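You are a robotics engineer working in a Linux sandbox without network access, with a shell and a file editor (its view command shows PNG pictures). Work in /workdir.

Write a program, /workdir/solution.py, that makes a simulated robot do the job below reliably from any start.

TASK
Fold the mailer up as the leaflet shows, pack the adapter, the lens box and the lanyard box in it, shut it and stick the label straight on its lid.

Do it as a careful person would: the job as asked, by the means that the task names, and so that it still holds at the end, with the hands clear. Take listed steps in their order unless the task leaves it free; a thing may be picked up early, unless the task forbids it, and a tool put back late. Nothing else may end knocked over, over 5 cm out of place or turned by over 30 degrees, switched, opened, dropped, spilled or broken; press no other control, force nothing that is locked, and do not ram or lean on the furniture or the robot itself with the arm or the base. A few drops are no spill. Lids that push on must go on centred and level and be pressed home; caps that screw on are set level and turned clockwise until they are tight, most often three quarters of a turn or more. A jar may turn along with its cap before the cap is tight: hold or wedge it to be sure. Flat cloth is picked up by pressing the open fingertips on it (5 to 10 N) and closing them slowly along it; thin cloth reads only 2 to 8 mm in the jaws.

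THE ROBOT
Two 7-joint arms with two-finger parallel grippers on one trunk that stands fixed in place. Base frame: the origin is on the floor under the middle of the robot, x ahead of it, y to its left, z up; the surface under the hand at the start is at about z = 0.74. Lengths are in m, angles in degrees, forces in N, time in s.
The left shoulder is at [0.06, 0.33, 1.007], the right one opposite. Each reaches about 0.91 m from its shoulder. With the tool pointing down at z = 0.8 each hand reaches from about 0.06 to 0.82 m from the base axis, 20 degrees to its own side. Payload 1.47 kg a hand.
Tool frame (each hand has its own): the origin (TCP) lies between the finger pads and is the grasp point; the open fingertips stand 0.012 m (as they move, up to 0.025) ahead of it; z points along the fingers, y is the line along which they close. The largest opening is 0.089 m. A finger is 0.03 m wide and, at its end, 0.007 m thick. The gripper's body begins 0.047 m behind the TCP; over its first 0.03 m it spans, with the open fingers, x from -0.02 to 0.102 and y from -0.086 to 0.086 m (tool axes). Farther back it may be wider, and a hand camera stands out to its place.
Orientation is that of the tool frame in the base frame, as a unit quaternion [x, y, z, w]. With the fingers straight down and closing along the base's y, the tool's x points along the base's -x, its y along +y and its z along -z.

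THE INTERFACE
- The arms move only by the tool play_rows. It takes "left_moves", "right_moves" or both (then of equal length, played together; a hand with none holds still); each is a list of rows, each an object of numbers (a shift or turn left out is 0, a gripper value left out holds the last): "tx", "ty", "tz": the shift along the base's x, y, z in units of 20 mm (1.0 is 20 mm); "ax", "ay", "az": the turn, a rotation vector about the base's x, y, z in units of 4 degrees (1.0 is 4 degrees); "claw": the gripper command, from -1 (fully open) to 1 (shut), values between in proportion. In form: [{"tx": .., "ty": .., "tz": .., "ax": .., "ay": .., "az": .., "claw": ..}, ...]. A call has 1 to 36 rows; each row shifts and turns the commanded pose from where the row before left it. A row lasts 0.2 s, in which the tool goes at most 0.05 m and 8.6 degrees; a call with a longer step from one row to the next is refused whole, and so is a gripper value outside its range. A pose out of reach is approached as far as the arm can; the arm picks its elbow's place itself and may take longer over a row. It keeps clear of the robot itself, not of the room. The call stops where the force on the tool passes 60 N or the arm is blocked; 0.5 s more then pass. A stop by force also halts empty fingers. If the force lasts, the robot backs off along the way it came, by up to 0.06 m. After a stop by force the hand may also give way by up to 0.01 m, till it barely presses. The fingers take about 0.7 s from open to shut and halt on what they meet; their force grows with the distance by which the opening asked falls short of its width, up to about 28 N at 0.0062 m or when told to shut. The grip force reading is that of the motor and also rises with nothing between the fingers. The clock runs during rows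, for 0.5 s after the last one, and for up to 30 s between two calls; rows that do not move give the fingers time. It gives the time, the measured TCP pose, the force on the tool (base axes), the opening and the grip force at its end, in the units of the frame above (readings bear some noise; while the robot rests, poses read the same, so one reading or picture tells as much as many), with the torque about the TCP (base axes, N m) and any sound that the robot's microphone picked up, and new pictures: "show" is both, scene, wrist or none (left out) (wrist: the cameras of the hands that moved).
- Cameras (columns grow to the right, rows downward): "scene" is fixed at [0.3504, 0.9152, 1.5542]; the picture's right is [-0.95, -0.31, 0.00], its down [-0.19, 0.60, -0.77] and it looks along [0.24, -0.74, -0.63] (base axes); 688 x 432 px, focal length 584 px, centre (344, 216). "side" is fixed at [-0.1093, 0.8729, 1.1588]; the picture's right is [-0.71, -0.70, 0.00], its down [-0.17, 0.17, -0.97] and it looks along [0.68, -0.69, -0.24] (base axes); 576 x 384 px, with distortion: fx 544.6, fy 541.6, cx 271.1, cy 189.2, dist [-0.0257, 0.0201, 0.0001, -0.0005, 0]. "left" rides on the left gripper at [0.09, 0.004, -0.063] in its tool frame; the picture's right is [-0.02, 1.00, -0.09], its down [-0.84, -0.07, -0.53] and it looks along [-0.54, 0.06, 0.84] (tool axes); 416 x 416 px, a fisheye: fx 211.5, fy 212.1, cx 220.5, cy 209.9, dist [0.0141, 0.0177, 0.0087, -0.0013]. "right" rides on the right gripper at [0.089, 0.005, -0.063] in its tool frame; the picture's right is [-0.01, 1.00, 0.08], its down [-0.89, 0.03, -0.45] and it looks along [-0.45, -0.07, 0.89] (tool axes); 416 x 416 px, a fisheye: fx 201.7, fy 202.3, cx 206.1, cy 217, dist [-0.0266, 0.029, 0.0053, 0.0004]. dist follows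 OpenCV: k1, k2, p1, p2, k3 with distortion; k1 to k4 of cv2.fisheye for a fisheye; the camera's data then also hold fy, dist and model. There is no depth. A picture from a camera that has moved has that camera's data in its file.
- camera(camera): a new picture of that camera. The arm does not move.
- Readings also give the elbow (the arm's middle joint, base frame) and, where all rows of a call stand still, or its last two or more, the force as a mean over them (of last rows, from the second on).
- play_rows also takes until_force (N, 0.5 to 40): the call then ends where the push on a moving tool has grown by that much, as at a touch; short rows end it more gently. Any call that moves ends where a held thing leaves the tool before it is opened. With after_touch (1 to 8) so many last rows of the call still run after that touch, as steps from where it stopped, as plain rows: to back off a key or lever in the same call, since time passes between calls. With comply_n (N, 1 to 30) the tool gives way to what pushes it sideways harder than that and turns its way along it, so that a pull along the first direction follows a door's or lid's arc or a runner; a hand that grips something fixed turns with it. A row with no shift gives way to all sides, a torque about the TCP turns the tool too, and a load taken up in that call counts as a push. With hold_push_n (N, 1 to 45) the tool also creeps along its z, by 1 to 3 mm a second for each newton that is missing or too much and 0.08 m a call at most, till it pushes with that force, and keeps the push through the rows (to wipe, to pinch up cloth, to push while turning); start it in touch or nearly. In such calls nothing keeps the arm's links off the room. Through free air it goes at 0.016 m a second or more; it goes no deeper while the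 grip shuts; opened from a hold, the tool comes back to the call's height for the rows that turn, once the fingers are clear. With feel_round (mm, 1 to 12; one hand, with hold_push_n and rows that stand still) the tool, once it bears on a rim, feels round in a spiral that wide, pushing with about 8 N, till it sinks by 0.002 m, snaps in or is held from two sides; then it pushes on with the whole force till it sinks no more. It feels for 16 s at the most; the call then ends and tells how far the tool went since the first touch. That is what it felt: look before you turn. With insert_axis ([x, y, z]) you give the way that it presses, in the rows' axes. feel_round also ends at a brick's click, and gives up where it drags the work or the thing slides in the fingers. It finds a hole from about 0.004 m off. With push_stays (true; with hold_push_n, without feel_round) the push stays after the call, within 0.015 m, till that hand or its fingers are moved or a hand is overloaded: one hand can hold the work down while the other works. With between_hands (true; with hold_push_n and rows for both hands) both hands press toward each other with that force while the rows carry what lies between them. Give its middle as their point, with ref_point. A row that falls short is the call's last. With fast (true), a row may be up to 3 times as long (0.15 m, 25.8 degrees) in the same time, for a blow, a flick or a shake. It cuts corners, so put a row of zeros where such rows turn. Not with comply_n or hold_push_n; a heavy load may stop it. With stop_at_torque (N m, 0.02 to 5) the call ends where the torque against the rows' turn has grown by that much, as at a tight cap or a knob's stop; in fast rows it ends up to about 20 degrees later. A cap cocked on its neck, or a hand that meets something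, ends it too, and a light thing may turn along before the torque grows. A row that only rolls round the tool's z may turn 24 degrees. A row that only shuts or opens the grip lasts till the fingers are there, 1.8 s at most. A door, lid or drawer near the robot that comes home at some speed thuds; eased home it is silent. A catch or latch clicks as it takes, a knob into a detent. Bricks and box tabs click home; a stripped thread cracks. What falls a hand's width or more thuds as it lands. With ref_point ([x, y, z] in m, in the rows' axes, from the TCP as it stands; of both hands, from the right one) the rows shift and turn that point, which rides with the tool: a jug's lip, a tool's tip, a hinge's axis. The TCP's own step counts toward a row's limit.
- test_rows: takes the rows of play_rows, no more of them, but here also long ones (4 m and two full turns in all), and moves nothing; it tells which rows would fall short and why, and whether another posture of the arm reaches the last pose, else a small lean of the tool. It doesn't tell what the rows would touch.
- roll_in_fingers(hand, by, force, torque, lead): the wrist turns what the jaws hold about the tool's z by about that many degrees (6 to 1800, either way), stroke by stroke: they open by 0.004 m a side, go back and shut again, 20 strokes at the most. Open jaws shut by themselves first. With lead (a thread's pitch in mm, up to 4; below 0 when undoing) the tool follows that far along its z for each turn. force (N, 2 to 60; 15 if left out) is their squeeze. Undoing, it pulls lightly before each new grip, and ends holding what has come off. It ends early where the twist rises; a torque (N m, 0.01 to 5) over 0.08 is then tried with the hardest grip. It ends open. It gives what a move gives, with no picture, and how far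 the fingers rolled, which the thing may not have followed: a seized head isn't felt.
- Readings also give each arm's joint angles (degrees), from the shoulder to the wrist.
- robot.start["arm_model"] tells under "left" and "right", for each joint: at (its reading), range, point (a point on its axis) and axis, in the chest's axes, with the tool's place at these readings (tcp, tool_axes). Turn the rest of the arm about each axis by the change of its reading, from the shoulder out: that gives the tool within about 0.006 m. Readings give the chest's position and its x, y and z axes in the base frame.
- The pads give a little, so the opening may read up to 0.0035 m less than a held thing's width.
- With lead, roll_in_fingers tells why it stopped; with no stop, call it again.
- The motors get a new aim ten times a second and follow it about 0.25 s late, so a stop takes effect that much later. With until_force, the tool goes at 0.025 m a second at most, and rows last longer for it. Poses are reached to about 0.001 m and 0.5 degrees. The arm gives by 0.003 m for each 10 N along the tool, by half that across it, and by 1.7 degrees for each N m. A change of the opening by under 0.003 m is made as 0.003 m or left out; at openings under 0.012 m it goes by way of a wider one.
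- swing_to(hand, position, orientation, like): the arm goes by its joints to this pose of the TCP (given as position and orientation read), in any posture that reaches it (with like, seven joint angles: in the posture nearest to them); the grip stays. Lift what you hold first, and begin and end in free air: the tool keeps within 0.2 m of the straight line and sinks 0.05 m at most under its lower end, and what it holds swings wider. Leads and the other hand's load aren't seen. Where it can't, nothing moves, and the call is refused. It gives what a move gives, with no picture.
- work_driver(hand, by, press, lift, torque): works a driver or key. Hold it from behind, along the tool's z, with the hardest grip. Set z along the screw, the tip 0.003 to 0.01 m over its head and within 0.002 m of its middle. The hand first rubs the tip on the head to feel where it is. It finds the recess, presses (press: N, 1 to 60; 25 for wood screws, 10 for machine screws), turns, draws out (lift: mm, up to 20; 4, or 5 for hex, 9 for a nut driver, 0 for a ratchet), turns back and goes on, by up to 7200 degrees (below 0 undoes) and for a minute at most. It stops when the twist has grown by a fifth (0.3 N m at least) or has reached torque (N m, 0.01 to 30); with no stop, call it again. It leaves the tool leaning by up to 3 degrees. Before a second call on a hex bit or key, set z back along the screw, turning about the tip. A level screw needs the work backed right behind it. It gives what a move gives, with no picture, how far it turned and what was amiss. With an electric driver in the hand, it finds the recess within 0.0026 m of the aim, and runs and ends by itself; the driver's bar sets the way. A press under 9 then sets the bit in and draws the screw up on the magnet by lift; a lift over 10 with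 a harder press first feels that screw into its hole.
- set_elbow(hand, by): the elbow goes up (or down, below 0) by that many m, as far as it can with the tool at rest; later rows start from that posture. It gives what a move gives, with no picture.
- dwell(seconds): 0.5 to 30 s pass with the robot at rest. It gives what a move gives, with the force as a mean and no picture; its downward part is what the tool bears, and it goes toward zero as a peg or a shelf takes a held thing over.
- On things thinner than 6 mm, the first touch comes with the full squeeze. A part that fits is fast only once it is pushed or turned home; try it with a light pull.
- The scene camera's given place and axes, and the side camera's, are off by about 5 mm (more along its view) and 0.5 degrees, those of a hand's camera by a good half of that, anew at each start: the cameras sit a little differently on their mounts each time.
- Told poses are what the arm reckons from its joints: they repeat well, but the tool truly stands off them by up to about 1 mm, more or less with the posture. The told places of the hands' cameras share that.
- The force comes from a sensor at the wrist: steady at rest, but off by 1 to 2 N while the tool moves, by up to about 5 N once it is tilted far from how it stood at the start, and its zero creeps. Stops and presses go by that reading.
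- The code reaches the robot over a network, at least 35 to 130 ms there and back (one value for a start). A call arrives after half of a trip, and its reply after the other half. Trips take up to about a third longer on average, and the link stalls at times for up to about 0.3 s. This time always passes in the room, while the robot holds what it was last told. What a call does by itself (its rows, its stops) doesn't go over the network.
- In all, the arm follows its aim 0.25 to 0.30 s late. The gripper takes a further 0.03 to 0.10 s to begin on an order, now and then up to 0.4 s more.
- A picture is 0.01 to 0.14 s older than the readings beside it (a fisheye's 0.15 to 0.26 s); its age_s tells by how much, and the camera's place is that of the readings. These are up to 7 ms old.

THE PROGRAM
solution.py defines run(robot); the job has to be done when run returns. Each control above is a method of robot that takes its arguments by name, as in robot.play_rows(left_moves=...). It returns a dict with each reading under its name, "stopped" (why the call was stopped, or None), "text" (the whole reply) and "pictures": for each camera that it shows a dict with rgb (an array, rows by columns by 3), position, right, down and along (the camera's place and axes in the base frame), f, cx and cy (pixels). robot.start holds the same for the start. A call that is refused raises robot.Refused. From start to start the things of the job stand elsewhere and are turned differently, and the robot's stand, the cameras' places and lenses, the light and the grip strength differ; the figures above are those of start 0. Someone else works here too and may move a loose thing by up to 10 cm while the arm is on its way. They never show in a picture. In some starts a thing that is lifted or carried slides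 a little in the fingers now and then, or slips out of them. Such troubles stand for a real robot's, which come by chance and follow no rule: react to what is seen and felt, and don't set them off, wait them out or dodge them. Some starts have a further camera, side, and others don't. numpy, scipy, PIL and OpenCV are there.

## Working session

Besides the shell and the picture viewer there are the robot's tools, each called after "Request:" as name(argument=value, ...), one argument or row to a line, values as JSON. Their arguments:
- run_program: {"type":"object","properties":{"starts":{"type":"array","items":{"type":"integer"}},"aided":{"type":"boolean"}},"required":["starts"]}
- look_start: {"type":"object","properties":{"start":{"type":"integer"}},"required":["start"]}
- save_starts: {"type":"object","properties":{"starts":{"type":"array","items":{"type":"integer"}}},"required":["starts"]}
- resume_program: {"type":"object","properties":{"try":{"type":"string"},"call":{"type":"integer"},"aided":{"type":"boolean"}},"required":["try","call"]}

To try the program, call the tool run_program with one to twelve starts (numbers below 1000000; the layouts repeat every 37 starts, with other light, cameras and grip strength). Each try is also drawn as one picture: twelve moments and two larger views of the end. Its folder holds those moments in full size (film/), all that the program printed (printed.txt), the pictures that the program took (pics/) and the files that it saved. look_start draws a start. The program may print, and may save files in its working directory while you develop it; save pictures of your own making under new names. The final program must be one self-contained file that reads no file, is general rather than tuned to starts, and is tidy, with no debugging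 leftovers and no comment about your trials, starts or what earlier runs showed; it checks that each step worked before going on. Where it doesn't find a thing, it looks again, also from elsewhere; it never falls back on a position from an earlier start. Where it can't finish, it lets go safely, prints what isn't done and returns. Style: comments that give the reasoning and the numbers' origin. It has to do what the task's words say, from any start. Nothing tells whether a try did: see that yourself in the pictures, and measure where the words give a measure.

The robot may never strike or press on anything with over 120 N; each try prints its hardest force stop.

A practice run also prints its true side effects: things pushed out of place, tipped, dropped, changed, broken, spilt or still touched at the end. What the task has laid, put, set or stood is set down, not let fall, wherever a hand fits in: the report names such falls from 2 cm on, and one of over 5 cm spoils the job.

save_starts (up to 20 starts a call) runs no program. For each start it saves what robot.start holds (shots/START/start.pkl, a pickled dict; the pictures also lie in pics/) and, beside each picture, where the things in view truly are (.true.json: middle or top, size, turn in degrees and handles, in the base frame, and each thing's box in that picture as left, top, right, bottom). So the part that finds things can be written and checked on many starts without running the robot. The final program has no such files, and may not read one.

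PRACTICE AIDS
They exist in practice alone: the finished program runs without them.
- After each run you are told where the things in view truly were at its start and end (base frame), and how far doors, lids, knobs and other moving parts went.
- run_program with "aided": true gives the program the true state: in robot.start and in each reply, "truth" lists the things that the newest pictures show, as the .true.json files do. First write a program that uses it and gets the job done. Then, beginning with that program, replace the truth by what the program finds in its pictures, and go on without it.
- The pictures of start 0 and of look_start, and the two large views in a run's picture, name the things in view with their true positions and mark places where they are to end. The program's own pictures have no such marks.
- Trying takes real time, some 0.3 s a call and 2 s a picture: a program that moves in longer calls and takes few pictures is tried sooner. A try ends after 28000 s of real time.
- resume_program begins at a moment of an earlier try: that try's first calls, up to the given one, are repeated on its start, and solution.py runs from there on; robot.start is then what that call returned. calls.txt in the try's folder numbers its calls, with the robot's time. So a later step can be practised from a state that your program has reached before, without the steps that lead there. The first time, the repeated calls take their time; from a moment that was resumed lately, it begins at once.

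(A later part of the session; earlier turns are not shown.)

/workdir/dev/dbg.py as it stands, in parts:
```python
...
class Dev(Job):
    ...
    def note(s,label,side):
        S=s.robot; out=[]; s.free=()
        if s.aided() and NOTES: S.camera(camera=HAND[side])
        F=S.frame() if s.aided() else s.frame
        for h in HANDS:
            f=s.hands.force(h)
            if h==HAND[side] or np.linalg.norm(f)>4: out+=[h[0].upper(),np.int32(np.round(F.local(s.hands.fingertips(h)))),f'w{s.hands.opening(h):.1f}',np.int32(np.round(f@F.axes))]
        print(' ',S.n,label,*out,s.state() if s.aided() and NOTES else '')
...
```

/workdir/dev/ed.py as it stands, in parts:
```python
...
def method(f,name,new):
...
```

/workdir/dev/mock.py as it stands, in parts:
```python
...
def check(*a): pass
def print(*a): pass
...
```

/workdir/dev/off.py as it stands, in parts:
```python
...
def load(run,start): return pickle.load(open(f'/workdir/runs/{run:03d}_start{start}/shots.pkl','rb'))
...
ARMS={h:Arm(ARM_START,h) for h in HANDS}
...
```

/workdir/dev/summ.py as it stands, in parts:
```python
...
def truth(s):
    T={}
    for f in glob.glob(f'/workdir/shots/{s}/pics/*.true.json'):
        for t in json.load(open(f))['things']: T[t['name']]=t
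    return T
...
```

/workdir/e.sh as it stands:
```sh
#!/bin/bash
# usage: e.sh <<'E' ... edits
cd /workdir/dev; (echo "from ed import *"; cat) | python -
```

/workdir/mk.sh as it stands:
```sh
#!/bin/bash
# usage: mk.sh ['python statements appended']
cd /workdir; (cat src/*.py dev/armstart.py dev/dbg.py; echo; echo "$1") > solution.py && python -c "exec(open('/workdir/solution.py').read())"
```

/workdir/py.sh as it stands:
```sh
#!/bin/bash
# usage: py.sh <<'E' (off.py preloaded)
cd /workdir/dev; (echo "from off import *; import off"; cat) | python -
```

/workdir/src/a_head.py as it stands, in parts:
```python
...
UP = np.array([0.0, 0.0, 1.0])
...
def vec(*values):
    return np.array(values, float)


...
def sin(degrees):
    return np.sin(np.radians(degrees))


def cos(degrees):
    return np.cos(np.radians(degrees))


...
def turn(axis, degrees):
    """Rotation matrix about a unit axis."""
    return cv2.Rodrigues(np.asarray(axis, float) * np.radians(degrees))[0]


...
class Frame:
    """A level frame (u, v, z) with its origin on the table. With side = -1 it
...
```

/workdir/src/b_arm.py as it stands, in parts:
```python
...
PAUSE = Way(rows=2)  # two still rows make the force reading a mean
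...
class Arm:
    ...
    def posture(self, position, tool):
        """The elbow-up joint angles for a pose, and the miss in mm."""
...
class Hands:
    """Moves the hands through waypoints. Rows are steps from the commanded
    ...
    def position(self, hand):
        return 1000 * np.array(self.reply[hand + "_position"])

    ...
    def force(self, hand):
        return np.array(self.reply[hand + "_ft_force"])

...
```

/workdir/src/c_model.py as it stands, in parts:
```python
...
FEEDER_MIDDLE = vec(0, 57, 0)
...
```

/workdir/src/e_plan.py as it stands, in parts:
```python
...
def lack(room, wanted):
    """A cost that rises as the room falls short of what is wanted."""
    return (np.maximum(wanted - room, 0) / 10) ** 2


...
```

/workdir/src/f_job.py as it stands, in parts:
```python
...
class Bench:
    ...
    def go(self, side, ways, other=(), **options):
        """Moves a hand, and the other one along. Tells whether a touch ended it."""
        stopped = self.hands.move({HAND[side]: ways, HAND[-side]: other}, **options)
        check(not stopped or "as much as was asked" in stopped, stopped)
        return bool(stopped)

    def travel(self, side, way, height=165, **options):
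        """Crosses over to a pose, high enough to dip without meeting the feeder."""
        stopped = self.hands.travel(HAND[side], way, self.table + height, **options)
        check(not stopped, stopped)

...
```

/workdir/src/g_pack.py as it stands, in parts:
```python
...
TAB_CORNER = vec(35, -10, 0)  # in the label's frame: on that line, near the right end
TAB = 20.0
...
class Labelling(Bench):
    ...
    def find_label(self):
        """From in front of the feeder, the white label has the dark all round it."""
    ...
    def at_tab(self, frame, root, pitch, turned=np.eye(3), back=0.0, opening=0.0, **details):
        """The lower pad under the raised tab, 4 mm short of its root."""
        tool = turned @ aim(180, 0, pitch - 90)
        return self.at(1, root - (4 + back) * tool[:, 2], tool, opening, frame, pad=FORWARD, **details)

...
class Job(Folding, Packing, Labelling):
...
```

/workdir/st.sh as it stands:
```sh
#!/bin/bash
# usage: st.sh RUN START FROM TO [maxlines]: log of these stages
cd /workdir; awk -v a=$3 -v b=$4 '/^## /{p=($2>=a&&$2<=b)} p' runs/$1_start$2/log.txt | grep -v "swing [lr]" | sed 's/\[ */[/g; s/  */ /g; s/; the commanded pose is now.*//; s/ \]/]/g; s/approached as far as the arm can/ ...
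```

```bash
cd /workdir; ./st.sh 089 46 6 6 20; ./st.sh 089 14 2 2 8; sed -n 1,90p src/a_head.py | grep -v "^$" | sed -n 1,200p | tail -42
```

```text
## 6 fold the right side call 297 t=576
 303 loc r m0.81/193 mv [0 2 0] d[-0.1 1.2 -0.7] t0 RI=1(3) RO=1(-0) RT=1(4) F(87) B(85) lid(3) 
 307 front ear L [-46 -47 25] w3.2 [-1 -2 9] R [70 -23 27] w0.0 [1 2 0] d[-2.1 1.2 0.3] t0 RFE=154 
 311 back ear L [-46 -47 25] w3.2 [2 0 6] R [69 28 28] w0.0 [1 -2 0] d[-1.1 -0.8 -0.7] t0 RBE=157 RFE=86 RW=-4 
 317 loc r m0.89/167 mv [0 0 0] d[-1.9 -0. 0.4] t0 B=89(87) F=89(88) lid=0(2) RW=-4 
ears [84, 86]
 320 under R [195 -11 53] w0.0 [6 -1 8] d[1.1 -1. -0.6] t3 
 322 90 L [-53 -46 38] w3.2 [-10 -6 28] R [95 -13 93] w0.0 [0 -1 0] d[-5.8 -4.1 0.4] t0 RW=-4 
 325 loc r m0.87/165 mv [5 4 0] d[-2. -0.5 0.2] t0 B=89(87) F=90(89) lid=-0(1) RW=-4 RO(2) RT(-1) RI(0) 
TROUBLE Trouble('the side wall has not come up')
 326 fail L [-54 -46 38] w3.2 [-10 -5 26] d[-2. -0.5 0.2] t0 RW=-4 
 327 fail L [-54 -46 38] w3.2 [-10 -5 26] R [192 -2 125] w0.0 [0 0 0] d[-2. -0.5 0.2] t0 RW=-4 
 341 loc r m0.87/210 mv [0 2 0] d[-1.1 0.7 0.1] t0 RI=1(2) RO=1(-0) RT=1(1) RW=-4 F(88) B(87) lid(1) 
 345 front ear L [-46 -46 25] w3.2 [2 -2 6] R [71 -24 27] w0.0 [0 1 0] d[-3.1 0.7 0.1] t1 RFE=154 
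 349 back ear L [-46 -48 25] w3.2 [2 0 6] R [69 27 27] w0.0 [1 -1 0] d[-2. -1.3 0.1] t1 RBE=158 RFE=90 RW=-4 
 355 loc r m0.86/156 mv [1 0 0] d[-2.2 -0.3 0.2] t1 B=89(87) F=90(88) lid=-0(2) RW=-4 
ears [88, 92]
 358 under R [198 -8 53] w0.0 [5 -1 7] d[4.8 -0.2 0.2] t17 
 360 90 L [-46 -48 25] w2.9 [2 0 6] R [100 -11 93] w0.0 [0 0 0] d[-1.2 -1.3 0.2] t1 RO=90 RW=-4 
 363 loc r m0.83/164 mv [0 0 0] d[-2.5 -0.7 0.2] t1 B=89(87) F=90(88) lid=-0(2) RI=1(-4) RO(46) RT(1) 
## 2 raise the front wall call 55 t=109
 61 loc l m0.99/290 mv [-1 -1 0] d[-1.2 -1.3 0.4] t0 F(2) B(1) lid(-0) 
 65 loc r m0.86/140 mv [1 1 0] d[-0.2 -0.2 0.4] t0 
 68 pinch R [204 -2 0] w84.0 [1 0 3] d[-0.2 -1.2 -0.6] t0 
 75 down L [31 -63 24] w3.2 [2 4 0] R [205 0 0] w84.0 [-2 -4 0] d[1.9 3.8 -0.6] t1 F=46 
 [77] play_rows: ['left hand out of reach, : row 7 (row 7: the arm is stretched; short by 0.004 m and 3.0 degrees)']
 [78] play_rows: ['left hand out of reach, : row 1 (row 1: the arm is stretched; short by 0.004 m and 3.0 degrees)']
 [79] play_rows: ['left hand out of reach, : row 1 (row 1: the arm is stretched; short by 0.004 m and 3.0 degrees)']
    """A step did not work; the text says which."""
# ---------------------------------------------------------------- geometry
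def vec(*values):
    return np.array(values, float)
def unit(v):
    v = np.asarray(v, float)
    return v / np.linalg.norm(v, axis=-1, keepdims=True)
def sin(degrees):
    return np.sin(np.radians(degrees))
def cos(degrees):
    return np.cos(np.radians(degrees))
def heading(x, y):
    return np.degrees(np.arctan2(y, x))
def wrap(degrees, period=360):
    return (degrees + period / 2) % period - period / 2
def turn(axis, degrees):
    """Rotation matrix about a unit axis."""
    return cv2.Rodrigues(np.asarray(axis, float) * np.radians(degrees))[0]
def turn_between(first, second):
    """Rotation vector, in degrees, that takes one orientation to the other."""
    return Rotation.from_matrix(second @ first.T).as_rotvec(degrees=True)
def from_rotvec(degrees):
    return cv2.Rodrigues(np.radians(np.asarray(degrees, float)))[0]
def aim(camera, lean_u=0.0, lean_v=0.0):
    """Tool orientation: fingers down and the hand's camera toward the heading
    `camera`, then the wrist leaned over toward +u and +v by so many degrees."""
    upright = turn(UP, camera) @ np.diag([1.0, -1.0, -1.0])
    return from_rotvec([-lean_v, lean_u, 0]) @ upright
class Frame:
    """A level frame (u, v, z) with its origin on the table. With side = -1 it
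    is mirrored in u, so that one description of a move serves both hands."""
    def __init__(self, origin, yaw, side=1):
        self.origin, self.yaw, self.side = np.array(origin, float), float(yaw), side
        self.axes = turn(UP, yaw) @ np.diag([side, 1.0, 1.0])
    def mirrored(self, side):
        return Frame(self.origin, self.yaw, side)
    def point(self, local):
        return self.origin + np.asarray(local, float) @ self.axes.T
    def local(self, point):
        return (np.asarray(point, float) - self.origin) @ self.axes
    def orient(self, tool):
        return self.axes @ tool @ np.diag([1.0, self.side, 1.0])
```

```bash
cd /workdir; ./e.sh <<'E'
sub('g','''        check(not self.go(-1, [jaws(0, wide)], until_force=6), f"the fingers met something beside the {name}")
''','''        if self.go(-1, [jaws(0, wide)], until_force=6):  # late on the way, that is only the tray
            short = np.linalg.norm(self.hands.position("left") - jaws(0, wide).position)
            check(short < 7, f"the fingers met something beside the {name}")
            grip = grip._replace(height=grip.height + short)
            jaws = partial(self.over_item, *grip[:3])
''')
E
./py.sh <<'E'
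P=pickle.load(open('/workdir/tmp/poses.pkl','rb'))
print(type(P), list(P)[:3] if isinstance(P,dict) else len(P)); k=list(P)[0] if isinstance(P,dict) else 0; print(str(P[k])[:400])
E
grep -h "pitch" runs/089_*/log.txt | tr '\n' ' '; sed -n 1,40p dev/mock.py | cut -c1-220
```

```text
<class 'dict'> [0, 3, 4]
({'x': 555.0, 'y': -15.0, 'z': 740.0, 'yaw': -90.0}, {'x': 555.0, 'y': 0.0, 'z': 740.0, 'yaw': -90.0}, {'mailer': {'name': 'mailer', 'centre': [0.585, -0.047, 0.741], 'size': [0.186, 0.093, 0.003], 'yaw': -89.0, 'tilt': 0, 'foot_top_z': [0.74, 0.743], 'box': [-21, 245, 27, 278]}, 'adapter': {'name': 'adapter', 'centre': [0.747, 0.438, 0.756], 'size': [0.041, 0.054, 0.025], 'yaw': 23.0, 'tilt': 0, 
pitch 45 pitch 35 pitch 45 pitch 35 pitch 25 pitch 35 pitch 35 "reach check: mock.py first last [layouts]"
exec(open("/workdir/dev/off.py").read())
import builtins
START=pickle.load(open('/workdir/shots/0/start.pkl','rb')); POSES=pickle.load(open('/workdir/tmp/poses.pkl','rb'))
POSES[24]=(dict(x=525,y=-150,z=746,yaw=-90),dict(x=525,y=-105,z=746,yaw=-90),truth(24))
REAL={h:Arm(ARM_START,h) for h in HANDS}
for a in REAL.values(): a.limits[:,6]=-173,173; a.limits[0,3]=30
class Robot:
    class Refused(Exception): pass
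    def __init__(s):
        s.start=START; s.r=dict(START,stopped=None,text=''); s.t=0; s.log={}; s.trace=[]
        s.p={h:1000*np.array(START[h+'_position']) for h in HANDS}; s.R={h:Rotation.from_quat(START[h+'_orientation']).as_matrix() for h in HANDS}; s.q={h:np.array(START[h+'_joint angles']) for h in HANDS}; s.w=dict.from
    def out(s):
        for h in HANDS: s.r.update({h+'_position':s.p[h]/1000,h+'_orientation':Rotation.from_matrix(s.R[h]).as_quat(),h+'_joint angles':s.q[h],h+'_gripper_width':s.w[h]/1000})
        return dict(s.r)
    def play_rows(s,**k):
        f=sys._getframe(); w=[]
        while f:
            if f.f_code.co_filename.endswith(('f_job.py','g_pack.py')) and f.f_code.co_name not in('go','travel'): w.append(f'{f.f_code.co_name}:{f.f_lineno}')
            f=f.f_back
        n=max(len(k.get(h+'_moves',[])) for h in HANDS); s.t+=0.2*n+0.6
        for i in range(n):
          for h in HANDS:
            if h+'_moves' not in k: continue
            r=k[h+'_moves'][i]; d=vec(r['tx'],r['ty'],r['tz'],r['ax'],r['ay'],r['az'])
            if 'claw' in r: s.w[h]=(1-r['claw'])/2*OPEN
            if np.abs(d).max()<1e-6: continue
            s.p[h]=s.p[h]+20*d[:3]; s.R[h]=from_rotvec(4*d[3:])@s.R[h]; q,m=REAL[h].solve(s.p[h],s.R[h],s.q[h]); s.q[h]=q
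            for key,val,lim in(('miss',m,1),('J3',abs(q[2]),65),('J4',q[3],168),('J7',abs(q[6]),172)):
                if val>lim: K=f'{w[0]} {h[0].upper()}{key}'; s.log[K]=max(s.log.get(K,0),int(val))
          s.trace.append((w[0],dict(s.p),dict(s.R),dict(s.w)))
        return s.out()
    def swing_to(s,hand,position,orientation,like): s.q[hand]=np.array(like); s.t+=2; return s.out()
    def dwell(s,seconds): s.t+=seconds; return s.out()
def check(*a): pass
def print(*a): pass
def flap_angle(*a): return 85
class Mock(Job):
    def note(s,*a): pass
    def look(s,side): return None
```

```bash
cd /workdir; ./py.sh <<'E'
J=Job.__new__(Job); J.hands=Hands.__new__(Hands); J.hands.arms=ARMS; J.mailer={'z':740}
A=ARMS['right']
rows=[]
for L in range(37):
    try: T=truth(L)
    except Exception as e: print(L,'no truth'); continue
    if 'label' not in T: print(L,'no label'); continue
    t=T['label']; lab=Frame(1000*np.array(t['centre']),t['yaw'])
    d=np.linalg.norm(lab.origin[:2]-A.shoulder[:2])
    out=[]
    for pitch in (25,35,45,65,75):
        v, z = -TAB * sin(pitch / 2) * vec(sin(pitch), cos(pitch))
        below = z - (TAB * (sin(pitch) - sin(pitch / 2)) + 4) / cos(pitch); wide=(4-below)/cos(pitch)
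        w0=J.at_tab(lab,TAB_CORNER,pitch); w1=J.at_tab(lab,TAB_CORNER+(0,v,below),pitch,back=70,opening=min(wide,88))
        q0,m0=A.posture(*w0[:2]); q1,m1=A.posture(w1.position+UP*max(0,890-w1.position[2]),w1.tool)
        out.append(f"{pitch}:{q0[3]:.0f}/{q1[3]:.0f} {q0[5]:.0f}/{q1[5]:.0f}"+('!' if max(m0,m1)>1 else ''))
    rows.append((d,f"L{L} d{d:.0f} {np.int32(lab.origin[:2])} y{lab.yaw:.0f} "+' '.join(out)))
rows.sort()
for r in rows[:9]+rows[-3:]: print(r[1])
E
```

```text
L9 d422 [ 475 -405] y-100 25:170/178 -91/-92! 35:173/178 -67/-92 45:173/178 -41/-28 65:162/160 3/14 75:153/148 20/29
L35 d423 [ 481 -373] y-79 25:163/175 52/45 35:159/170 35/29 45:154/166 20/17 65:155/154 10/19 75:150/145 21/31
L8 d427 [ 440 -524] y-122 25:170/178 -91/-92! 35:174/178 -66/-92! 45:174/178 -40/-30 65:162/160 4/13 75:153/148 20/28
L10 d443 [ 499 -389] y-123 25:164/176 52/45 35:160/172 35/29 45:156/167 20/18 65:156/155 11/20 75:151/146 21/31
L4 d452 [ 506 -403] y-69 25:151/160 55/57 35:149/158 41/44 45:147/154 29/33 65:145/144 19/26 75:141/136 25/34
L31 d474 [ 527 -247] y-69 25:156/168 47/37 35:150/161 29/22 45:145/155 14/10 65:148/147 9/16 75:141/136 22/30
L13 d485 [ 544 -302] y-108 25:157/169 49/40 35:152/163 32/24 45:147/157 17/13 65:148/148 9/17 75:143/137 21/30
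L16 d486 [ 535 -432] y-92 25:154/166 47/37 35:148/159 30/21 45:142/153 14/9 65:145/145 8/16 75:139/134 21/31
L2 d491 [ 542 -425] y-84 25:151/162 47/43 35:146/157 31/28 45:142/152 18/17 65:142/141 13/20 75:136/131 25/32
L36 d636 [ 695 -307] y-80 25:130/137 -57/31 35:130/129 -40/16 45:128/124 -21/5 65:115/113 16/22 75:105/98 32/40
L11 d642 [ 674 -142] y-67 25:129/136 -57/30 35:130/143 -40/-37 45:127/137 -22/-16 65:114/112 15/22 75:104/97 32/40
L25 d647 [ 706 -307] y-41 25:102/109 55/60 35:101/108 47/52 45:100/105 42/47 65:95/92 36/43 75:87/81 46/54
```

```bash
cd /workdir; for f in runs/08[0-9]_*/log.txt; do p=$(grep -h "^pitch" $f | tr '\n' ' '); [ -n "$p" ] && echo "$f $p $(awk '/^## /{p=($2==15)} p' $f | grep -E "limits|TROUBLE" | head -2 | tr '\n' ' ' | cut -c1-100) reach:$(awk '/^## /{p=($2==15)} p' $f | grep -c reach)"; done; awk '/^## /{p=($2==15)} p' runs/089_start46/log.txt | grep swing | head -3;  awk '/^## /{p=($2==15)} p' runs/089_start53/log.txt | grep "swing r" | head -4
```

```text
runs/080_start15/log.txt pitch 35   reach:0
runs/080_start17/log.txt pitch 25    limits RJ4=161  reach:0
runs/080_start22/log.txt pitch 45    limits RJ4=162  reach:0
runs/080_start31/log.txt pitch 35    limits RJ4=174  reach:0
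runs/086_start22/log.txt pitch 45    limits RJ4=162  reach:0
runs/089_start14/log.txt pitch 45    limits LJ4min=48  reach:0
runs/089_start39/log.txt pitch 35   reach:0
runs/089_start41/log.txt pitch 45   reach:0
runs/089_start42/log.txt pitch 35   reach:0
runs/089_start46/log.txt pitch 25   reach:1703
runs/089_start49/log.txt pitch 35   reach:0
runs/089_start53/log.txt pitch 35   reach:0
  [473] swing right [-27  -6  58 142 -94  20  31] [ 30  -3   1 141 -97  25  32]
```

```bash
cd /workdir; grep -n -A3 "^def lack" src/*.py; ./e.sh <<'E'
method('g','peel_label','''    def under_tab(self, label, pitch, scooped=0.0, back=0.0, **details):
        """The open jaws with the lower pad below the tab, which it passed 4 mm
        from its edge. When fully `scooped`, it has raised the tab by half the pitch."""
        v, z = -TAB * sin(pitch / 2) * vec(sin(pitch), cos(pitch))
        dip = (TAB * (sin(pitch) - sin(pitch / 2)) + 4) / cos(pitch)
        opening = (4 + dip - z) / cos(pitch)  # the upper finger stays above the label
        return self.at_tab(label, TAB_CORNER + (0, v, z - dip * (1 - scooped)), pitch,
                           back=back, opening=opening, **details)

    def choose_pitch(self, label):
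        """The wrist should not be straight, nor a joint near its stop; with the
        elbow past 172 degrees the arm meets itself. A pitch is tried only once."""
        def unease(pitch):
            posture, above = self.hands.arms["right"].posture, self.under_tab(label, pitch, back=70)
            joints, miss = posture(*self.at_tab(label, TAB_CORNER, pitch)[:2])
            elbow = posture(np.r_[above.position[:2], self.table + 150], above.tool)[0][3]
            return (10 * miss + lack(abs(joints[5]), 30) + lack(180 - np.abs(joints), 25).sum()
                    + 8 * lack(180 - elbow, 10) + 1000 * (pitch in self.pitches) - pitch / 100)

        self.pitches.append(min(range(25, 66, 10), key=unease))
        print("pitch", self.pitches[-1])
        return self.pitches[-1]

    def peel_label(self):
        """The lower finger raises the tab half way from below before the jaws
        shut, since a push on its edge would buckle it. Pulled by its middle,
        the label clings harder than the feeder weighs; by a corner it peels off."""
        def jaws(v=0.0, z=0.0, roll=0.0, **details):
            return self.at_tab(label, TAB_CORNER + (0, v, z), pitch, turn((0, -1, 0), roll), **details)

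        label = self.find_label()
        pitch = self.choose_pitch(label)
        under = partial(self.under_tab, label, pitch)
        self.travel(1, under(back=70), 150)
        self.go(1, [under(rows=6), PAUSE]); self.note('under', 1)
        idle = self.hands.force("right")
        self.go(1, [under(1, rows=4), jaws(-1, opening=under().opening / 2, rows=4), jaws(rows=5), PAUSE]); self.note('pinched', 1)
        for lift in (3, 6, 9, 12):
            self.go(1, [jaws(0, lift, lift / 3, rows=3), PAUSE])
            check(np.linalg.norm(self.hands.force("right") - idle) < 12, "the label does not peel off")
        self.carried[1] = jaws(FEEDER_MIDDLE[1], 3); self.note('lifted', 1)
        self.go(1, [jaws(15, 35), jaws(15, 75)], stride=12)
''')
sub('f','''        self.grip = None  # how the thing that is being packed was taken
''','''        self.grip = None  # how the thing that is being packed was taken
        self.pitches = []  # at which the hand has gone for the label
''')
E
./mk.sh
```

```text
src/e_plan.py:9:def lack(room, wanted):
src/e_plan.py-10-    """A cost that rises as the room falls short of what is wanted."""
src/e_plan.py-11-    return (np.maximum(wanted - room, 0) / 10) ** 2
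src/e_plan.py-12-
```

Request:
run_program(
  starts=[18,19,20,21,23,26,27,28,43,45,46,50],
  aided=true,
)

```text
start 18: the program ran to its end; ended at 907 s after 461 calls; force stops 0; side effects: none; picture: runs/095_start18/film.png
truly, at the start (base frame, m): mailer middle [0.541, 0.142, 0.746], turned -70.0 degrees; adapter middle [0.408, 0.453, 0.762], turned -81.0 degrees; mailer inside top [0.544, 0.143, 0.748], turned -70.0 degrees; lens box middle [0.504, 0.451, 0.761], turned 109.0 degrees; lanyard box middle [0.589, 0.424, 0.758], turned -91.0 degrees; label middle [0.658, -0.22, 0.82], turned -59.0 degrees; picking tray middle [0.509, 0.431, 0.75], turned -98.0 degrees; mailer left inner wall middle [0.477, 0.317, 0.746], turned to -0.0 degrees (shut 90.0, open 0.0); mailer right front ear middle [0.509, 0.014, 0.746], turned to -0.0 degrees (shut 90.0, open 0.0); mailer left wall top middle [0.488, 0.288, 0.746], turned to -0.0 degrees (shut 90.0, open 0.0); mailer front wall middle [0.47, 0.116, 0.746], turned to 0.0 degrees (shut 90.0, open 0.0); mailer right outer wall middle [0.582, 0.027, 0.746], turned to -0.0 degrees (shut 90.0, open 0.0); mailer right wall top middle [0.594, -0.003, 0.746], turned to -0.0 degrees (shut 90.0, open 0.0); mailer right inner wall middle [0.604, -0.033, 0.746], turned to -0.0 degrees (shut 90.0, open 0.0); mailer left outer wall middle [0.499, 0.257, 0.746], turned to -0.0 degrees (shut 90.0, open 0.0); mailer left back ear middle [0.573, 0.271, 0.746], turned to 0.0 degrees (shut 90.0, open 0.0)
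truly, at the end (base frame, m): mailer middle [0.53, 0.138, 0.746], turned -91.0 degrees; adapter middle [0.532, 0.148, 0.76], turned 90.0 degrees; mailer inside top [0.534, 0.138, 0.748], turned -91.0 degrees; lens box middle [0.532, 0.092, 0.759], turned -89.0 degrees; lanyard box middle [0.528, 0.196, 0.757], turned 87.0 degrees; label middle [0.531, 0.121, 0.804], turned -91.0 degrees; mailer left wall top middle [0.531, 0.228, 0.804], turned to 94.1 degrees (shut 90.0, open 0.0); mailer left back ear middle [0.557, 0.227, 0.773], turned to 89.4 degrees (shut 90.0, open 0.0); mailer left lid wing middle [0.533, 0.219, 0.781], turned to 90.4 degrees (shut 90.0, open 0.0); mailer left inner wall middle [0.531, 0.224, 0.776], turned to 85.1 degrees (shut 90.0, open 0.0); mailer left outer wall middle [0.531, 0.231, 0.775], turned to 89.5 degrees (shut 90.0, open 0.0); mailer lid middle [0.531, 0.138, 0.802], turned to 91.5 degrees (shut 90.0, open 0.0); mailer back wall middle [0.576, 0.137, 0.775], turned to 91.3 degrees (shut 90.0, open 0.0); mailer left front ear middle [0.504, 0.228, 0.774], turned to 89.4 degrees (shut 90.0, open 0.0); mailer tuck flap middle [0.486, 0.138, 0.774], turned to 88.0 degrees (shut 90.0, open 0.0); mailer front wall middle [0.483, 0.138, 0.775], turned to 89.1 degrees (shut 90.0, open 0.0)
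truly, parts that move: mailer left inner wall turns from 90 (shut) to 0 (open) degrees: -0 at the start, -1.7 to 106.2 on the way, 85.1 at the end; mailer right front ear turns from 90 (shut) to 0 (open) degrees: -0 at the start, -47.8 to 151.5 on the way, 89.4 at the end; mailer left wall top turns from 90 (shut) to 0 (open) degrees: -0 at the start, -0.2 to 98.2 on the way, 94.1 at the end; mailer front wall turns from 90 (shut) to 0 (open) degrees: 0 at the start, 0 to 152 on the way, 89.1 at the end; mailer right outer wall turns from 90 (shut) to 0 (open) degrees: -0 at the start, -0 to 90.4 on the way, 89.5 at the end; mailer right wall top turns from 90 (shut) to 0 (open) degrees: -0 at the start, -0.6 to 99.2 on the way, 94.7 at the end; mailer right inner wall turns from 90 (shut) to 0 (open) degrees: -0 at the start, -0.9 to 111 on the way, 84.6 at the end; mailer left outer wall turns from 90 (shut) to 0 (open) degrees: -0 at the start, -2.7 to 90.4 on the way, 89.5 at the end

start 19: the program ran to its end; ended at 987 s after 510 calls; force stops 0; side effects: none; picture: runs/095_start19/film.png
truly, at the start (base frame, m): mailer middle [0.598, 0.042, 0.751], turned -133.0 degrees; adapter middle [0.569, 0.405, 0.767], turned 54.0 degrees; mailer inside top [0.601, 0.04, 0.753], turned -133.0 degrees; lens box middle [0.661, 0.345, 0.766], turned -151.0 degrees; lanyard box middle [0.736, 0.355, 0.763], turned -168.0 degrees; label middle [0.554, -0.367, 0.825], turned -126.0 degrees; mailer right inner wall middle [0.47, -0.093, 0.751], turned to -0.0 degrees (shut 90.0, open 0.0); mailer right wall top middle [0.491, -0.07, 0.751], turned to -0.0 degrees (shut 90.0, open 0.0); mailer right outer wall middle [0.514, -0.046, 0.751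], turned to -0.0 degrees (shut 90.0, open 0.0); mailer right front ear middle [0.469, 0.013, 0.751], turned to -0.0 degrees (shut 90.0, open 0.0); mailer right back ear middle [0.576, -0.088, 0.751], turned to 0.0 degrees (shut 90.0, open 0.0); picking tray middle [0.671, 0.368, 0.755], turned -105.0 degrees; mailer left front ear middle [0.62, 0.173, 0.751], turned to -0.0 degrees (shut 90.0, open 0.0); mailer front wall middle [0.543, 0.094, 0.751], turned to 0.0 degrees (shut 90.0, open 0.0); mailer right lid wing middle [0.635, -0.135, 0.751], turned to 0.0 degrees (shut 90.0, open 0.0)
truly, at the end (base frame, m): mailer middle [0.532, 0.012, 0.751], turned -91.0 degrees; adapter middle [0.54, 0.015, 0.766], turned -90.0 degrees; mailer inside top [0.536, 0.011, 0.753], turned -91.0 degrees; lens box middle [0.538, -0.039, 0.765], turned 90.0 degrees; lanyard box middle [0.536, 0.064, 0.762], turned 88.0 degrees; label middle [0.532, -0.006, 0.809], turned -91.0 degrees; mailer left wall top middle [0.533, 0.102, 0.809], turned to 94.1 degrees (shut 90.0, open 0.0); mailer left back ear middle [0.559, 0.101, 0.778], turned to 89.4 degrees (shut 90.0, open 0.0); mailer left lid wing middle [0.535, 0.093, 0.786], turned to 92.0 degrees (shut 90.0, open 0.0); mailer left inner wall middle [0.533, 0.098, 0.781], turned to 85.1 degrees (shut 90.0, open 0.0); mailer left outer wall middle [0.533, 0.105, 0.781], turned to 89.5 degrees (shut 90.0, open 0.0); mailer lid middle [0.532, 0.012, 0.807], turned to 91.5 degrees (shut 90.0, open 0.0); mailer back wall middle [0.578, 0.011, 0.781], turned to 91.3 degrees (shut 90.0, open 0.0); mailer left front ear middle [0.507, 0.102, 0.779], turned to 89.4 degrees (shut 90.0, open 0.0); mailer tuck flap middle [0.488, 0.012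, 0.78], turned to 88.0 degrees (shut 90.0, open 0.0); mailer front wall middle [0.485, 0.012, 0.78], turned to 89.1 degrees (shut 90.0, open 0.0)
truly, parts that move: mailer right inner wall turns from 90 (shut) to 0 (open) degrees: -0 at the start, -0.8 to 116 on the way, 85.1 at the end; mailer right wall top turns from 90 (shut) to 0 (open) degrees: -0 at the start, -0.5 to 98.9 on the way, 94.2 at the end; mailer right outer wall turns from 90 (shut) to 0 (open) degrees: -0 at the start, -0 to 90.4 on the way, 89.5 at the end; mailer right front ear turns from 90 (shut) to 0 (open) degrees: -0 at the start, -29.2 to 151 on the way, 89.4 at the end; mailer right back ear turns from 90 (shut) to 0 (open) degrees: 0 at the start, -16.4 to 150.7 on the way, 89.4 at the end; mailer left front ear turns from 90 (shut) to 0 (open) degrees: -0 at the start, -29.2 to 150 on the way, 89.4 at the end; mailer front wall turns from 90 (shut) to 0 (open) degrees: 0 at the start, 0 to 147.3 on the way, 89.1 at the end; mailer right lid wing turns from 90 (shut) to 0 (open) degrees: 0 at the start, -1.2 to 164.1 on the way, 93.3 at the end

start 20: the program ran to its end; ended at 1020 s after 556 calls; force stops 0; side effects: none; picture: runs/095_start20/film.png
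truly, at the start (base frame, m): mailer middle [0.604, -0.008, 0.743], turned -100.0 degrees; adapter middle [0.731, 0.251, 0.758], turned 103.0 degrees; mailer inside top [0.608, -0.009, 0.744], turned -100.0 degrees; lens box middle [0.671, 0.314, 0.756], turned -45.0 degrees; lanyard box middle [0.619, 0.376, 0.754], turned -36.0 degrees; label middle [0.637, -0.339, 0.817], turned -108.0 degrees; mailer left front ear middle [0.551, 0.113, 0.743], turned to -0.0 degrees (shut 90.0, open 0.0); mailer right front ear middle [0.512, -0.103, 0.743], turned to -0.0 degrees (shut 90.0, open 0.0); mailer left inner wall middle [0.637, 0.175, 0.743], turned to -0.0 degrees (shut 90.0, open 0.0); mailer left wall top middle [0.632, 0.144, 0.743], turned to -0.0 degrees (shut 90.0, open 0.0); mailer right wall top middle [0.577, -0.161, 0.743], turned to -0.0 degrees (shut 90.0, open 0.0); mailer right outer wall middle [0.582, -0.129, 0.743], turned to -0.0 degrees (shut 90.0, open 0.0); mailer right inner wall middle [0.571, -0.192, 0.743], turned to -0.0 degrees (shut 90.0, open 0.0); mailer left outer wall middle [0.626, 0.112, 0.743], turned to -0.0 degrees (shut 90.0, open 0.0); mailer front wall middle [0.53, 0.005, 0.743], turned to 0.0 degrees (shut 90.0, open 0.0); picking tray middle [0.689, 0.328, 0.746], turned 45.0 degrees
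truly, at the end (base frame, m): mailer middle [0.57, 0.018, 0.743], turned -91.0 degrees; adapter middle [0.577, 0.016, 0.757], turned 89.0 degrees; mailer inside top [0.574, 0.017, 0.744], turned -91.0 degrees; lens box middle [0.574, -0.032, 0.755], turned 90.0 degrees; lanyard box middle [0.574, 0.066, 0.753], turned 89.0 degrees; label middle [0.571, 0.002, 0.801], turned -91.0 degrees; mailer left wall top middle [0.572, 0.108, 0.8], turned to 93.7 degrees (shut 90.0, open 0.0); mailer left back ear middle [0.598, 0.107, 0.77], turned to 89.4 degrees (shut 90.0, open 0.0); mailer left lid wing middle [0.573, 0.099, 0.778], turned to 92.6 degrees (shut 90.0, open 0.0); mailer left inner wall middle [0.572, 0.104, 0.772], turned to 85.5 degrees (shut 90.0, open 0.0); mailer left outer wall middle [0.572, 0.111, 0.772], turned to 89.5 degrees (shut 90.0, open 0.0); mailer lid middle [0.571, 0.018, 0.798], turned to 91.5 degrees (shut 90.0, open 0.0); mailer left front ear middle [0.545, 0.108, 0.77], turned to 89.4 degrees (shut 90.0, open 0.0); mailer back wall middle [0.616, 0.017, 0.772], turned to 91.3 degrees (shut 90.0, open 0.0); mailer tuck flap middle [0.527, 0.018, 0.771], turned to 88.0 degrees (shut 90.0, open 0.0); mailer front wall middle [0.524, 0.018, 0.771], turned to 89.1 degrees (shut 90.0, open 0.0)
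truly, parts that move: mailer left front ear turns from 90 (shut) to 0 (open) degrees: -0 at the start, -34.3 to 153.6 on the way, 89.4 at the end; mailer right front ear turns from 90 (shut) to 0 (open) degrees: -0 at the start, -34.3 to 150.8 on the way, 89.4 at the end; mailer left inner wall turns from 90 (shut) to 0 (open) degrees: -0 at the start, -0 to 107.7 on the way, 85.5 at the end; mailer left wall top turns from 90 (shut) to 0 (open) degrees: -0 at the start, -0 to 97 on the way, 93.7 at the end; mailer right wall top turns from 90 (shut) to 0 (open) degrees: -0 at the start, -0.6 to 99.4 on the way, 94.5 at the end; mailer right outer wall turns from 90 (shut) to 0 (open) degrees: -0 at the start, -2.1 to 90.4 on the way, 89.5 at the end; mailer right inner wall turns from 90 (shut) to 0 (open) degrees: -0 at the start, -1.5 to 103 on the way, 84.7 at the end; mailer left outer wall turns from 90 (shut) to 0 (open) degrees: -0 at the start, -0 to 90.4 on the way, 89.5 at the end

start 21: the program ran to its end; ended at 870 s after 467 calls; force stops 0; side effects: none; picture: runs/095_start21/film.png
truly, at the start (base frame, m): mailer middle [0.53, -0.069, 0.749], turned -108.0 degrees; adapter middle [0.722, 0.28, 0.764], turned 8.0 degrees; mailer inside top [0.533, -0.07, 0.75], turned -108.0 degrees; lens box middle [0.619, 0.307, 0.762], turned -110.0 degrees; lanyard box middle [0.524, 0.251, 0.76], turned 141.0 degrees; label middle [0.561, -0.431, 0.823], turned -101.0 degrees; mailer left front ear middle [0.494, 0.058, 0.749], turned to -0.0 degrees (shut 90.0, open 0.0); mailer right front ear middle [0.425, -0.151, 0.749], turned to -0.0 degrees (shut 90.0, open 0.0); mailer left inner wall middle [0.588, 0.108, 0.749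], turned to -0.0 degrees (shut 90.0, open 0.0); mailer left wall top middle [0.578, 0.078, 0.749], turned to -0.0 degrees (shut 90.0, open 0.0); mailer front wall middle [0.458, -0.046, 0.749], turned to 0.0 degrees (shut 90.0, open 0.0); mailer left outer wall middle [0.568, 0.047, 0.749], turned to -0.0 degrees (shut 90.0, open 0.0); picking tray middle [0.623, 0.281, 0.752], turned 98.0 degrees; mailer right outer wall middle [0.491, -0.186, 0.749], turned to -0.0 degrees (shut 90.0, open 0.0); mailer right wall top middle [0.481, -0.216, 0.749], turned to -0.0 degrees (shut 90.0, open 0.0); mailer right inner wall middle [0.471, -0.246, 0.749], turned to -0.0 degrees (shut 90.0, open 0.0)
truly, at the end (base frame, m): mailer middle [0.494, -0.04, 0.749], turned -92.0 degrees; adapter middle [0.507, -0.041, 0.763], turned -91.0 degrees; mailer inside top [0.498, -0.04, 0.75], turned -92.0 degrees; lens box middle [0.503, -0.093, 0.761], turned 90.0 degrees; lanyard box middle [0.502, 0.009, 0.759], turned -91.0 degrees; label middle [0.494, -0.056, 0.807], turned -93.0 degrees; mailer left wall top middle [0.497, 0.05, 0.807], turned to 94.2 degrees (shut 90.0, open 0.0); mailer left back ear middle [0.522, 0.049, 0.776], turned to 89.4 degrees (shut 90.0, open 0.0); mailer left lid wing middle [0.498, 0.041, 0.784], turned to 92.3 degrees (shut 90.0, open 0.0); mailer left inner wall middle [0.497, 0.046, 0.778], turned to 85.0 degrees (shut 90.0, open 0.0); mailer left outer wall middle [0.497, 0.053, 0.778], turned to 89.5 degrees (shut 90.0, open 0.0); mailer lid middle [0.494, -0.04, 0.805], turned to 91.5 degrees (shut 90.0, open 0.0); mailer back wall middle [0.54, -0.042, 0.778], turned to 91.3 degrees (shut 90.0, open 0.0); mailer left front ear middle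 [0.47, 0.051, 0.777], turned to 89.4 degrees (shut 90.0, open 0.0); mailer tuck flap middle [0.45, -0.039, 0.777], turned to 88.1 degrees (shut 90.0, open 0.0); mailer front wall middle [0.447, -0.039, 0.778], turned to 89.1 degrees (shut 90.0, open 0.0)
truly, parts that move: mailer left front ear turns from 90 (shut) to 0 (open) degrees: -0 at the start, -44.3 to 149.7 on the way, 89.4 at the end; mailer right front ear turns from 90 (shut) to 0 (open) degrees: -0 at the start, -44.3 to 150.6 on the way, 89.4 at the end; mailer left inner wall turns from 90 (shut) to 0 (open) degrees: -0 at the start, -0 to 109.3 on the way, 85 at the end; mailer left wall top turns from 90 (shut) to 0 (open) degrees: -0 at the start, -0 to 97 on the way, 94.2 at the end; mailer front wall turns from 90 (shut) to 0 (open) degrees: 0 at the start, 0 to 151 on the way, 89.1 at the end; mailer left outer wall turns from 90 (shut) to 0 (open) degrees: -0 at the start, -0 to 90.4 on the way, 89.5 at the end; mailer right outer wall turns from 90 (shut) to 0 (open) degrees: -0 at the start, -3.2 to 90.4 on the way, 89.5 at the end; mailer right wall top turns from 90 (shut) to 0 (open) degrees: -0 at the start, -0.5 to 99 on the way, 94.7 at the end

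start 23: the program ran to its end; ended at 867 s after 463 calls; force stops 0; side effects: none; picture: runs/095_start23/film.png
truly, at the start (base frame, m): mailer middle [0.518, -0.135, 0.737], turned -97.0 degrees; adapter middle [0.444, 0.141, 0.754], turned -19.0 degrees; mailer inside top [0.522, -0.135, 0.739], turned -97.0 degrees; lens box middle [0.545, 0.175, 0.751], turned 85.0 degrees; lanyard box middle [0.64, 0.153, 0.749], turned 153.0 degrees; label middle [0.489, -0.579, 0.811], turned -69.0 degrees; mailer right outer wall middle [0.504, -0.256, 0.737], turned to -0.0 degrees (shut 90.0, open 0.0); mailer right front ear middle [0.432, -0.235, 0.737], turned to -0.0 degrees (shut 90.0, open 0.0); mailer right wall top middle [0.5, -0.288, 0.737], turned to -0.0 degrees (shut 90.0, open 0.0); mailer right inner wall middle [0.496, -0.32, 0.737], turned to -0.0 degrees (shut 90.0, open 0.0); picking tray middle [0.55, 0.148, 0.741], turned -93.0 degrees; mailer right back ear middle [0.578, -0.252, 0.737], turned to 0.0 degrees (shut 90.0, open 0.0); mailer left inner wall middle [0.539, 0.051, 0.737], turned to -0.0 degrees (shut 90.0, open 0.0); mailer front wall middle [0.443, -0.126, 0.737], turned to 0.0 degrees (shut 90.0, open 0.0); mailer left wall top middle [0.536, 0.019, 0.737], turned to -0.0 degrees (shut 90.0, open 0.0); mailer back wall middle [0.593, -0.143, 0.737], turned to -0.0 degrees (shut 90.0, open 0.0)
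truly, at the end (base frame, m): mailer middle [0.506, -0.087, 0.737], turned -91.0 degrees; adapter middle [0.514, -0.083, 0.753], turned -90.0 degrees; mailer inside top [0.51, -0.087, 0.739], turned -91.0 degrees; lens box middle [0.51, -0.136, 0.75], turned -90.0 degrees; lanyard box middle [0.512, -0.033, 0.748], turned -91.0 degrees; label middle [0.506, -0.105, 0.795], turned -91.0 degrees; mailer left wall top middle [0.508, 0.003, 0.795], turned to 93.9 degrees (shut 90.0, open 0.0); mailer left back ear middle [0.534, 0.003, 0.764], turned to 89.4 degrees (shut 90.0, open 0.0); mailer left lid wing middle [0.51, -0.006, 0.772], turned to 92.6 degrees (shut 90.0, open 0.0); mailer left inner wall middle [0.508, -0.001, 0.767], turned to 85.3 degrees (shut 90.0, open 0.0); mailer left outer wall middle [0.508, 0.007, 0.767], turned to 89.5 degrees (shut 90.0, open 0.0); mailer lid middle [0.506, -0.087, 0.793], turned to 91.5 degrees (shut 90.0, open 0.0); mailer back wall middle [0.552, -0.088, 0.766], turned to 91.3 degrees (shut 90.0, open 0.0); mailer left front ear middle [0.481, 0.004, 0.765], turned to 89.4 degrees (shut 90.0, open 0.0); mailer tuck flap middle [0.462, -0.086, 0.765], turned to 88.1 degrees (shut 90.0, open 0.0); mailer front wall middle [0.459, -0.086, 0.766], turned to 89.1 degrees (shut 90.0, open 0.0)
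truly, parts that move: mailer right outer wall turns from 90 (shut) to 0 (open) degrees: -0 at the start, -1.7 to 90.4 on the way, 89.5 at the end; mailer right front ear turns from 90 (shut) to 0 (open) degrees: -0 at the start, -56.2 to 152.6 on the way, 89.4 at the end; mailer right wall top turns from 90 (shut) to 0 (open) degrees: -0 at the start, -0.6 to 99 on the way, 94.7 at the end; mailer right inner wall turns from 90 (shut) to 0 (open) degrees: -0 at the start, -1.6 to 110.5 on the way, 84.6 at the end; mailer right back ear turns from 90 (shut) to 0 (open) degrees: 0 at the start, -50.2 to 159.4 on the way, 89.4 at the end; mailer left inner wall turns from 90 (shut) to 0 (open) degrees: -0 at the start, -0 to 105.5 on the way, 85.3 at the end; mailer front wall turns from 90 (shut) to 0 (open) degrees: 0 at the start, 0 to 154.2 on the way, 89.1 at the end; mailer left wall top turns from 90 (shut) to 0 (open) degrees: -0 at the start, -0 to 98.7 on the way, 93.9 at the end

start 26: the program ran to its end; ended at 912 s after 470 calls; force stops 0; side effects: none; picture: runs/095_start26/film.png
truly, at the start (base frame, m): mailer middle [0.434, 0.039, 0.738], turned -88.0 degrees; adapter middle [0.622, 0.327, 0.754], turned 115.0 degrees; mailer inside top [0.438, 0.039, 0.74], turned -88.0 degrees; lens box middle [0.54, 0.363, 0.752], turned 26.0 degrees; lanyard box middle [0.467, 0.412, 0.75], turned -42.0 degrees; label middle [0.596, -0.295, 0.812], turned -97.0 degrees; mailer right outer wall middle [0.438, -0.083, 0.738], turned to -0.0 degrees (shut 90.0, open 0.0); mailer right wall top middle [0.44, -0.116, 0.738], turned to -0.0 degrees (shut 90.0, open 0.0); mailer right back ear middle [0.512, -0.068, 0.738], turned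 to 0.0 degrees (shut 90.0, open 0.0); mailer right inner wall middle [0.441, -0.147, 0.738], turned to -0.0 degrees (shut 90.0, open 0.0); mailer right front ear middle [0.364, -0.074, 0.738], turned to -0.0 degrees (shut 90.0, open 0.0); mailer right lid wing middle [0.587, -0.058, 0.738], turned to 0.0 degrees (shut 90.0, open 0.0); mailer back wall middle [0.509, 0.042, 0.738], turned to -0.0 degrees (shut 90.0, open 0.0); mailer front wall middle [0.358, 0.036, 0.738], turned to -0.0 degrees (shut 90.0, open 0.0); mailer lid middle [0.583, 0.045, 0.738], turned to -0.0 degrees (shut 90.0, open 0.0); picking tray middle [0.539, 0.385, 0.741], turned 57.0 degrees
truly, at the end (base frame, m): mailer middle [0.478, 0.046, 0.738], turned -91.0 degrees; adapter middle [0.481, 0.044, 0.753], turned -90.0 degrees; mailer inside top [0.482, 0.046, 0.74], turned -91.0 degrees; lens box middle [0.48, -0.006, 0.751], turned -90.0 degrees; lanyard box middle [0.479, 0.095, 0.749], turned 89.0 degrees; label middle [0.477, 0.03, 0.796], turned -92.0 degrees; mailer left wall top middle [0.48, 0.136, 0.796], turned to 94.1 degrees (shut 90.0, open 0.0); mailer left back ear middle [0.506, 0.135, 0.765], turned to 89.4 degrees (shut 90.0, open 0.0); mailer left lid wing middle [0.481, 0.127, 0.773], turned to 92.6 degrees (shut 90.0, open 0.0); mailer left inner wall middle [0.48, 0.132, 0.768], turned to 85.1 degrees (shut 90.0, open 0.0); mailer left outer wall middle [0.48, 0.139, 0.768], turned to 89.5 degrees (shut 90.0, open 0.0); mailer lid middle [0.479, 0.046, 0.794], turned to 91.5 degrees (shut 90.0, open 0.0); mailer left front ear middle [0.453, 0.136, 0.766], turned to 89.4 degrees (shut 90.0, open 0.0); mailer back wall middle [0.524, 0.045, 0.767], turned to 91.3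 degrees (shut 90.0, open 0.0); mailer tuck flap middle [0.434, 0.046, 0.766], turned to 88.1 degrees (shut 90.0, open 0.0); mailer front wall middle [0.431, 0.046, 0.767], turned to 89.1 degrees (shut 90.0, open 0.0)
truly, parts that move: mailer right outer wall turns from 90 (shut) to 0 (open) degrees: -0 at the start, -0 to 90.4 on the way, 89.5 at the end; mailer right wall top turns from 90 (shut) to 0 (open) degrees: -0 at the start, -0.5 to 98.9 on the way, 94.5 at the end; mailer right back ear turns from 90 (shut) to 0 (open) degrees: 0 at the start, -31.1 to 156.6 on the way, 89.4 at the end; mailer right inner wall turns from 90 (shut) to 0 (open) degrees: -0 at the start, -0.8 to 109.2 on the way, 84.8 at the end; mailer right front ear turns from 90 (shut) to 0 (open) degrees: -0 at the start, -40.3 to 149.4 on the way, 89.4 at the end; mailer right lid wing turns from 90 (shut) to 0 (open) degrees: 0 at the start, -1.2 to 163.1 on the way, 92.7 at the end; mailer back wall turns from 90 (shut) to 0 (open) degrees: -0 at the start, -0 to 149.2 on the way, 91.3 at the end; mailer front wall turns from 90 (shut) to 0 (open) degrees: -0 at the start, -0 to 150 on the way, 89.1 at the end

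start 27: the program ran to its end; ended at 934 s after 504 calls; force stops 0; side effects: none; picture: runs/095_start27/film.png
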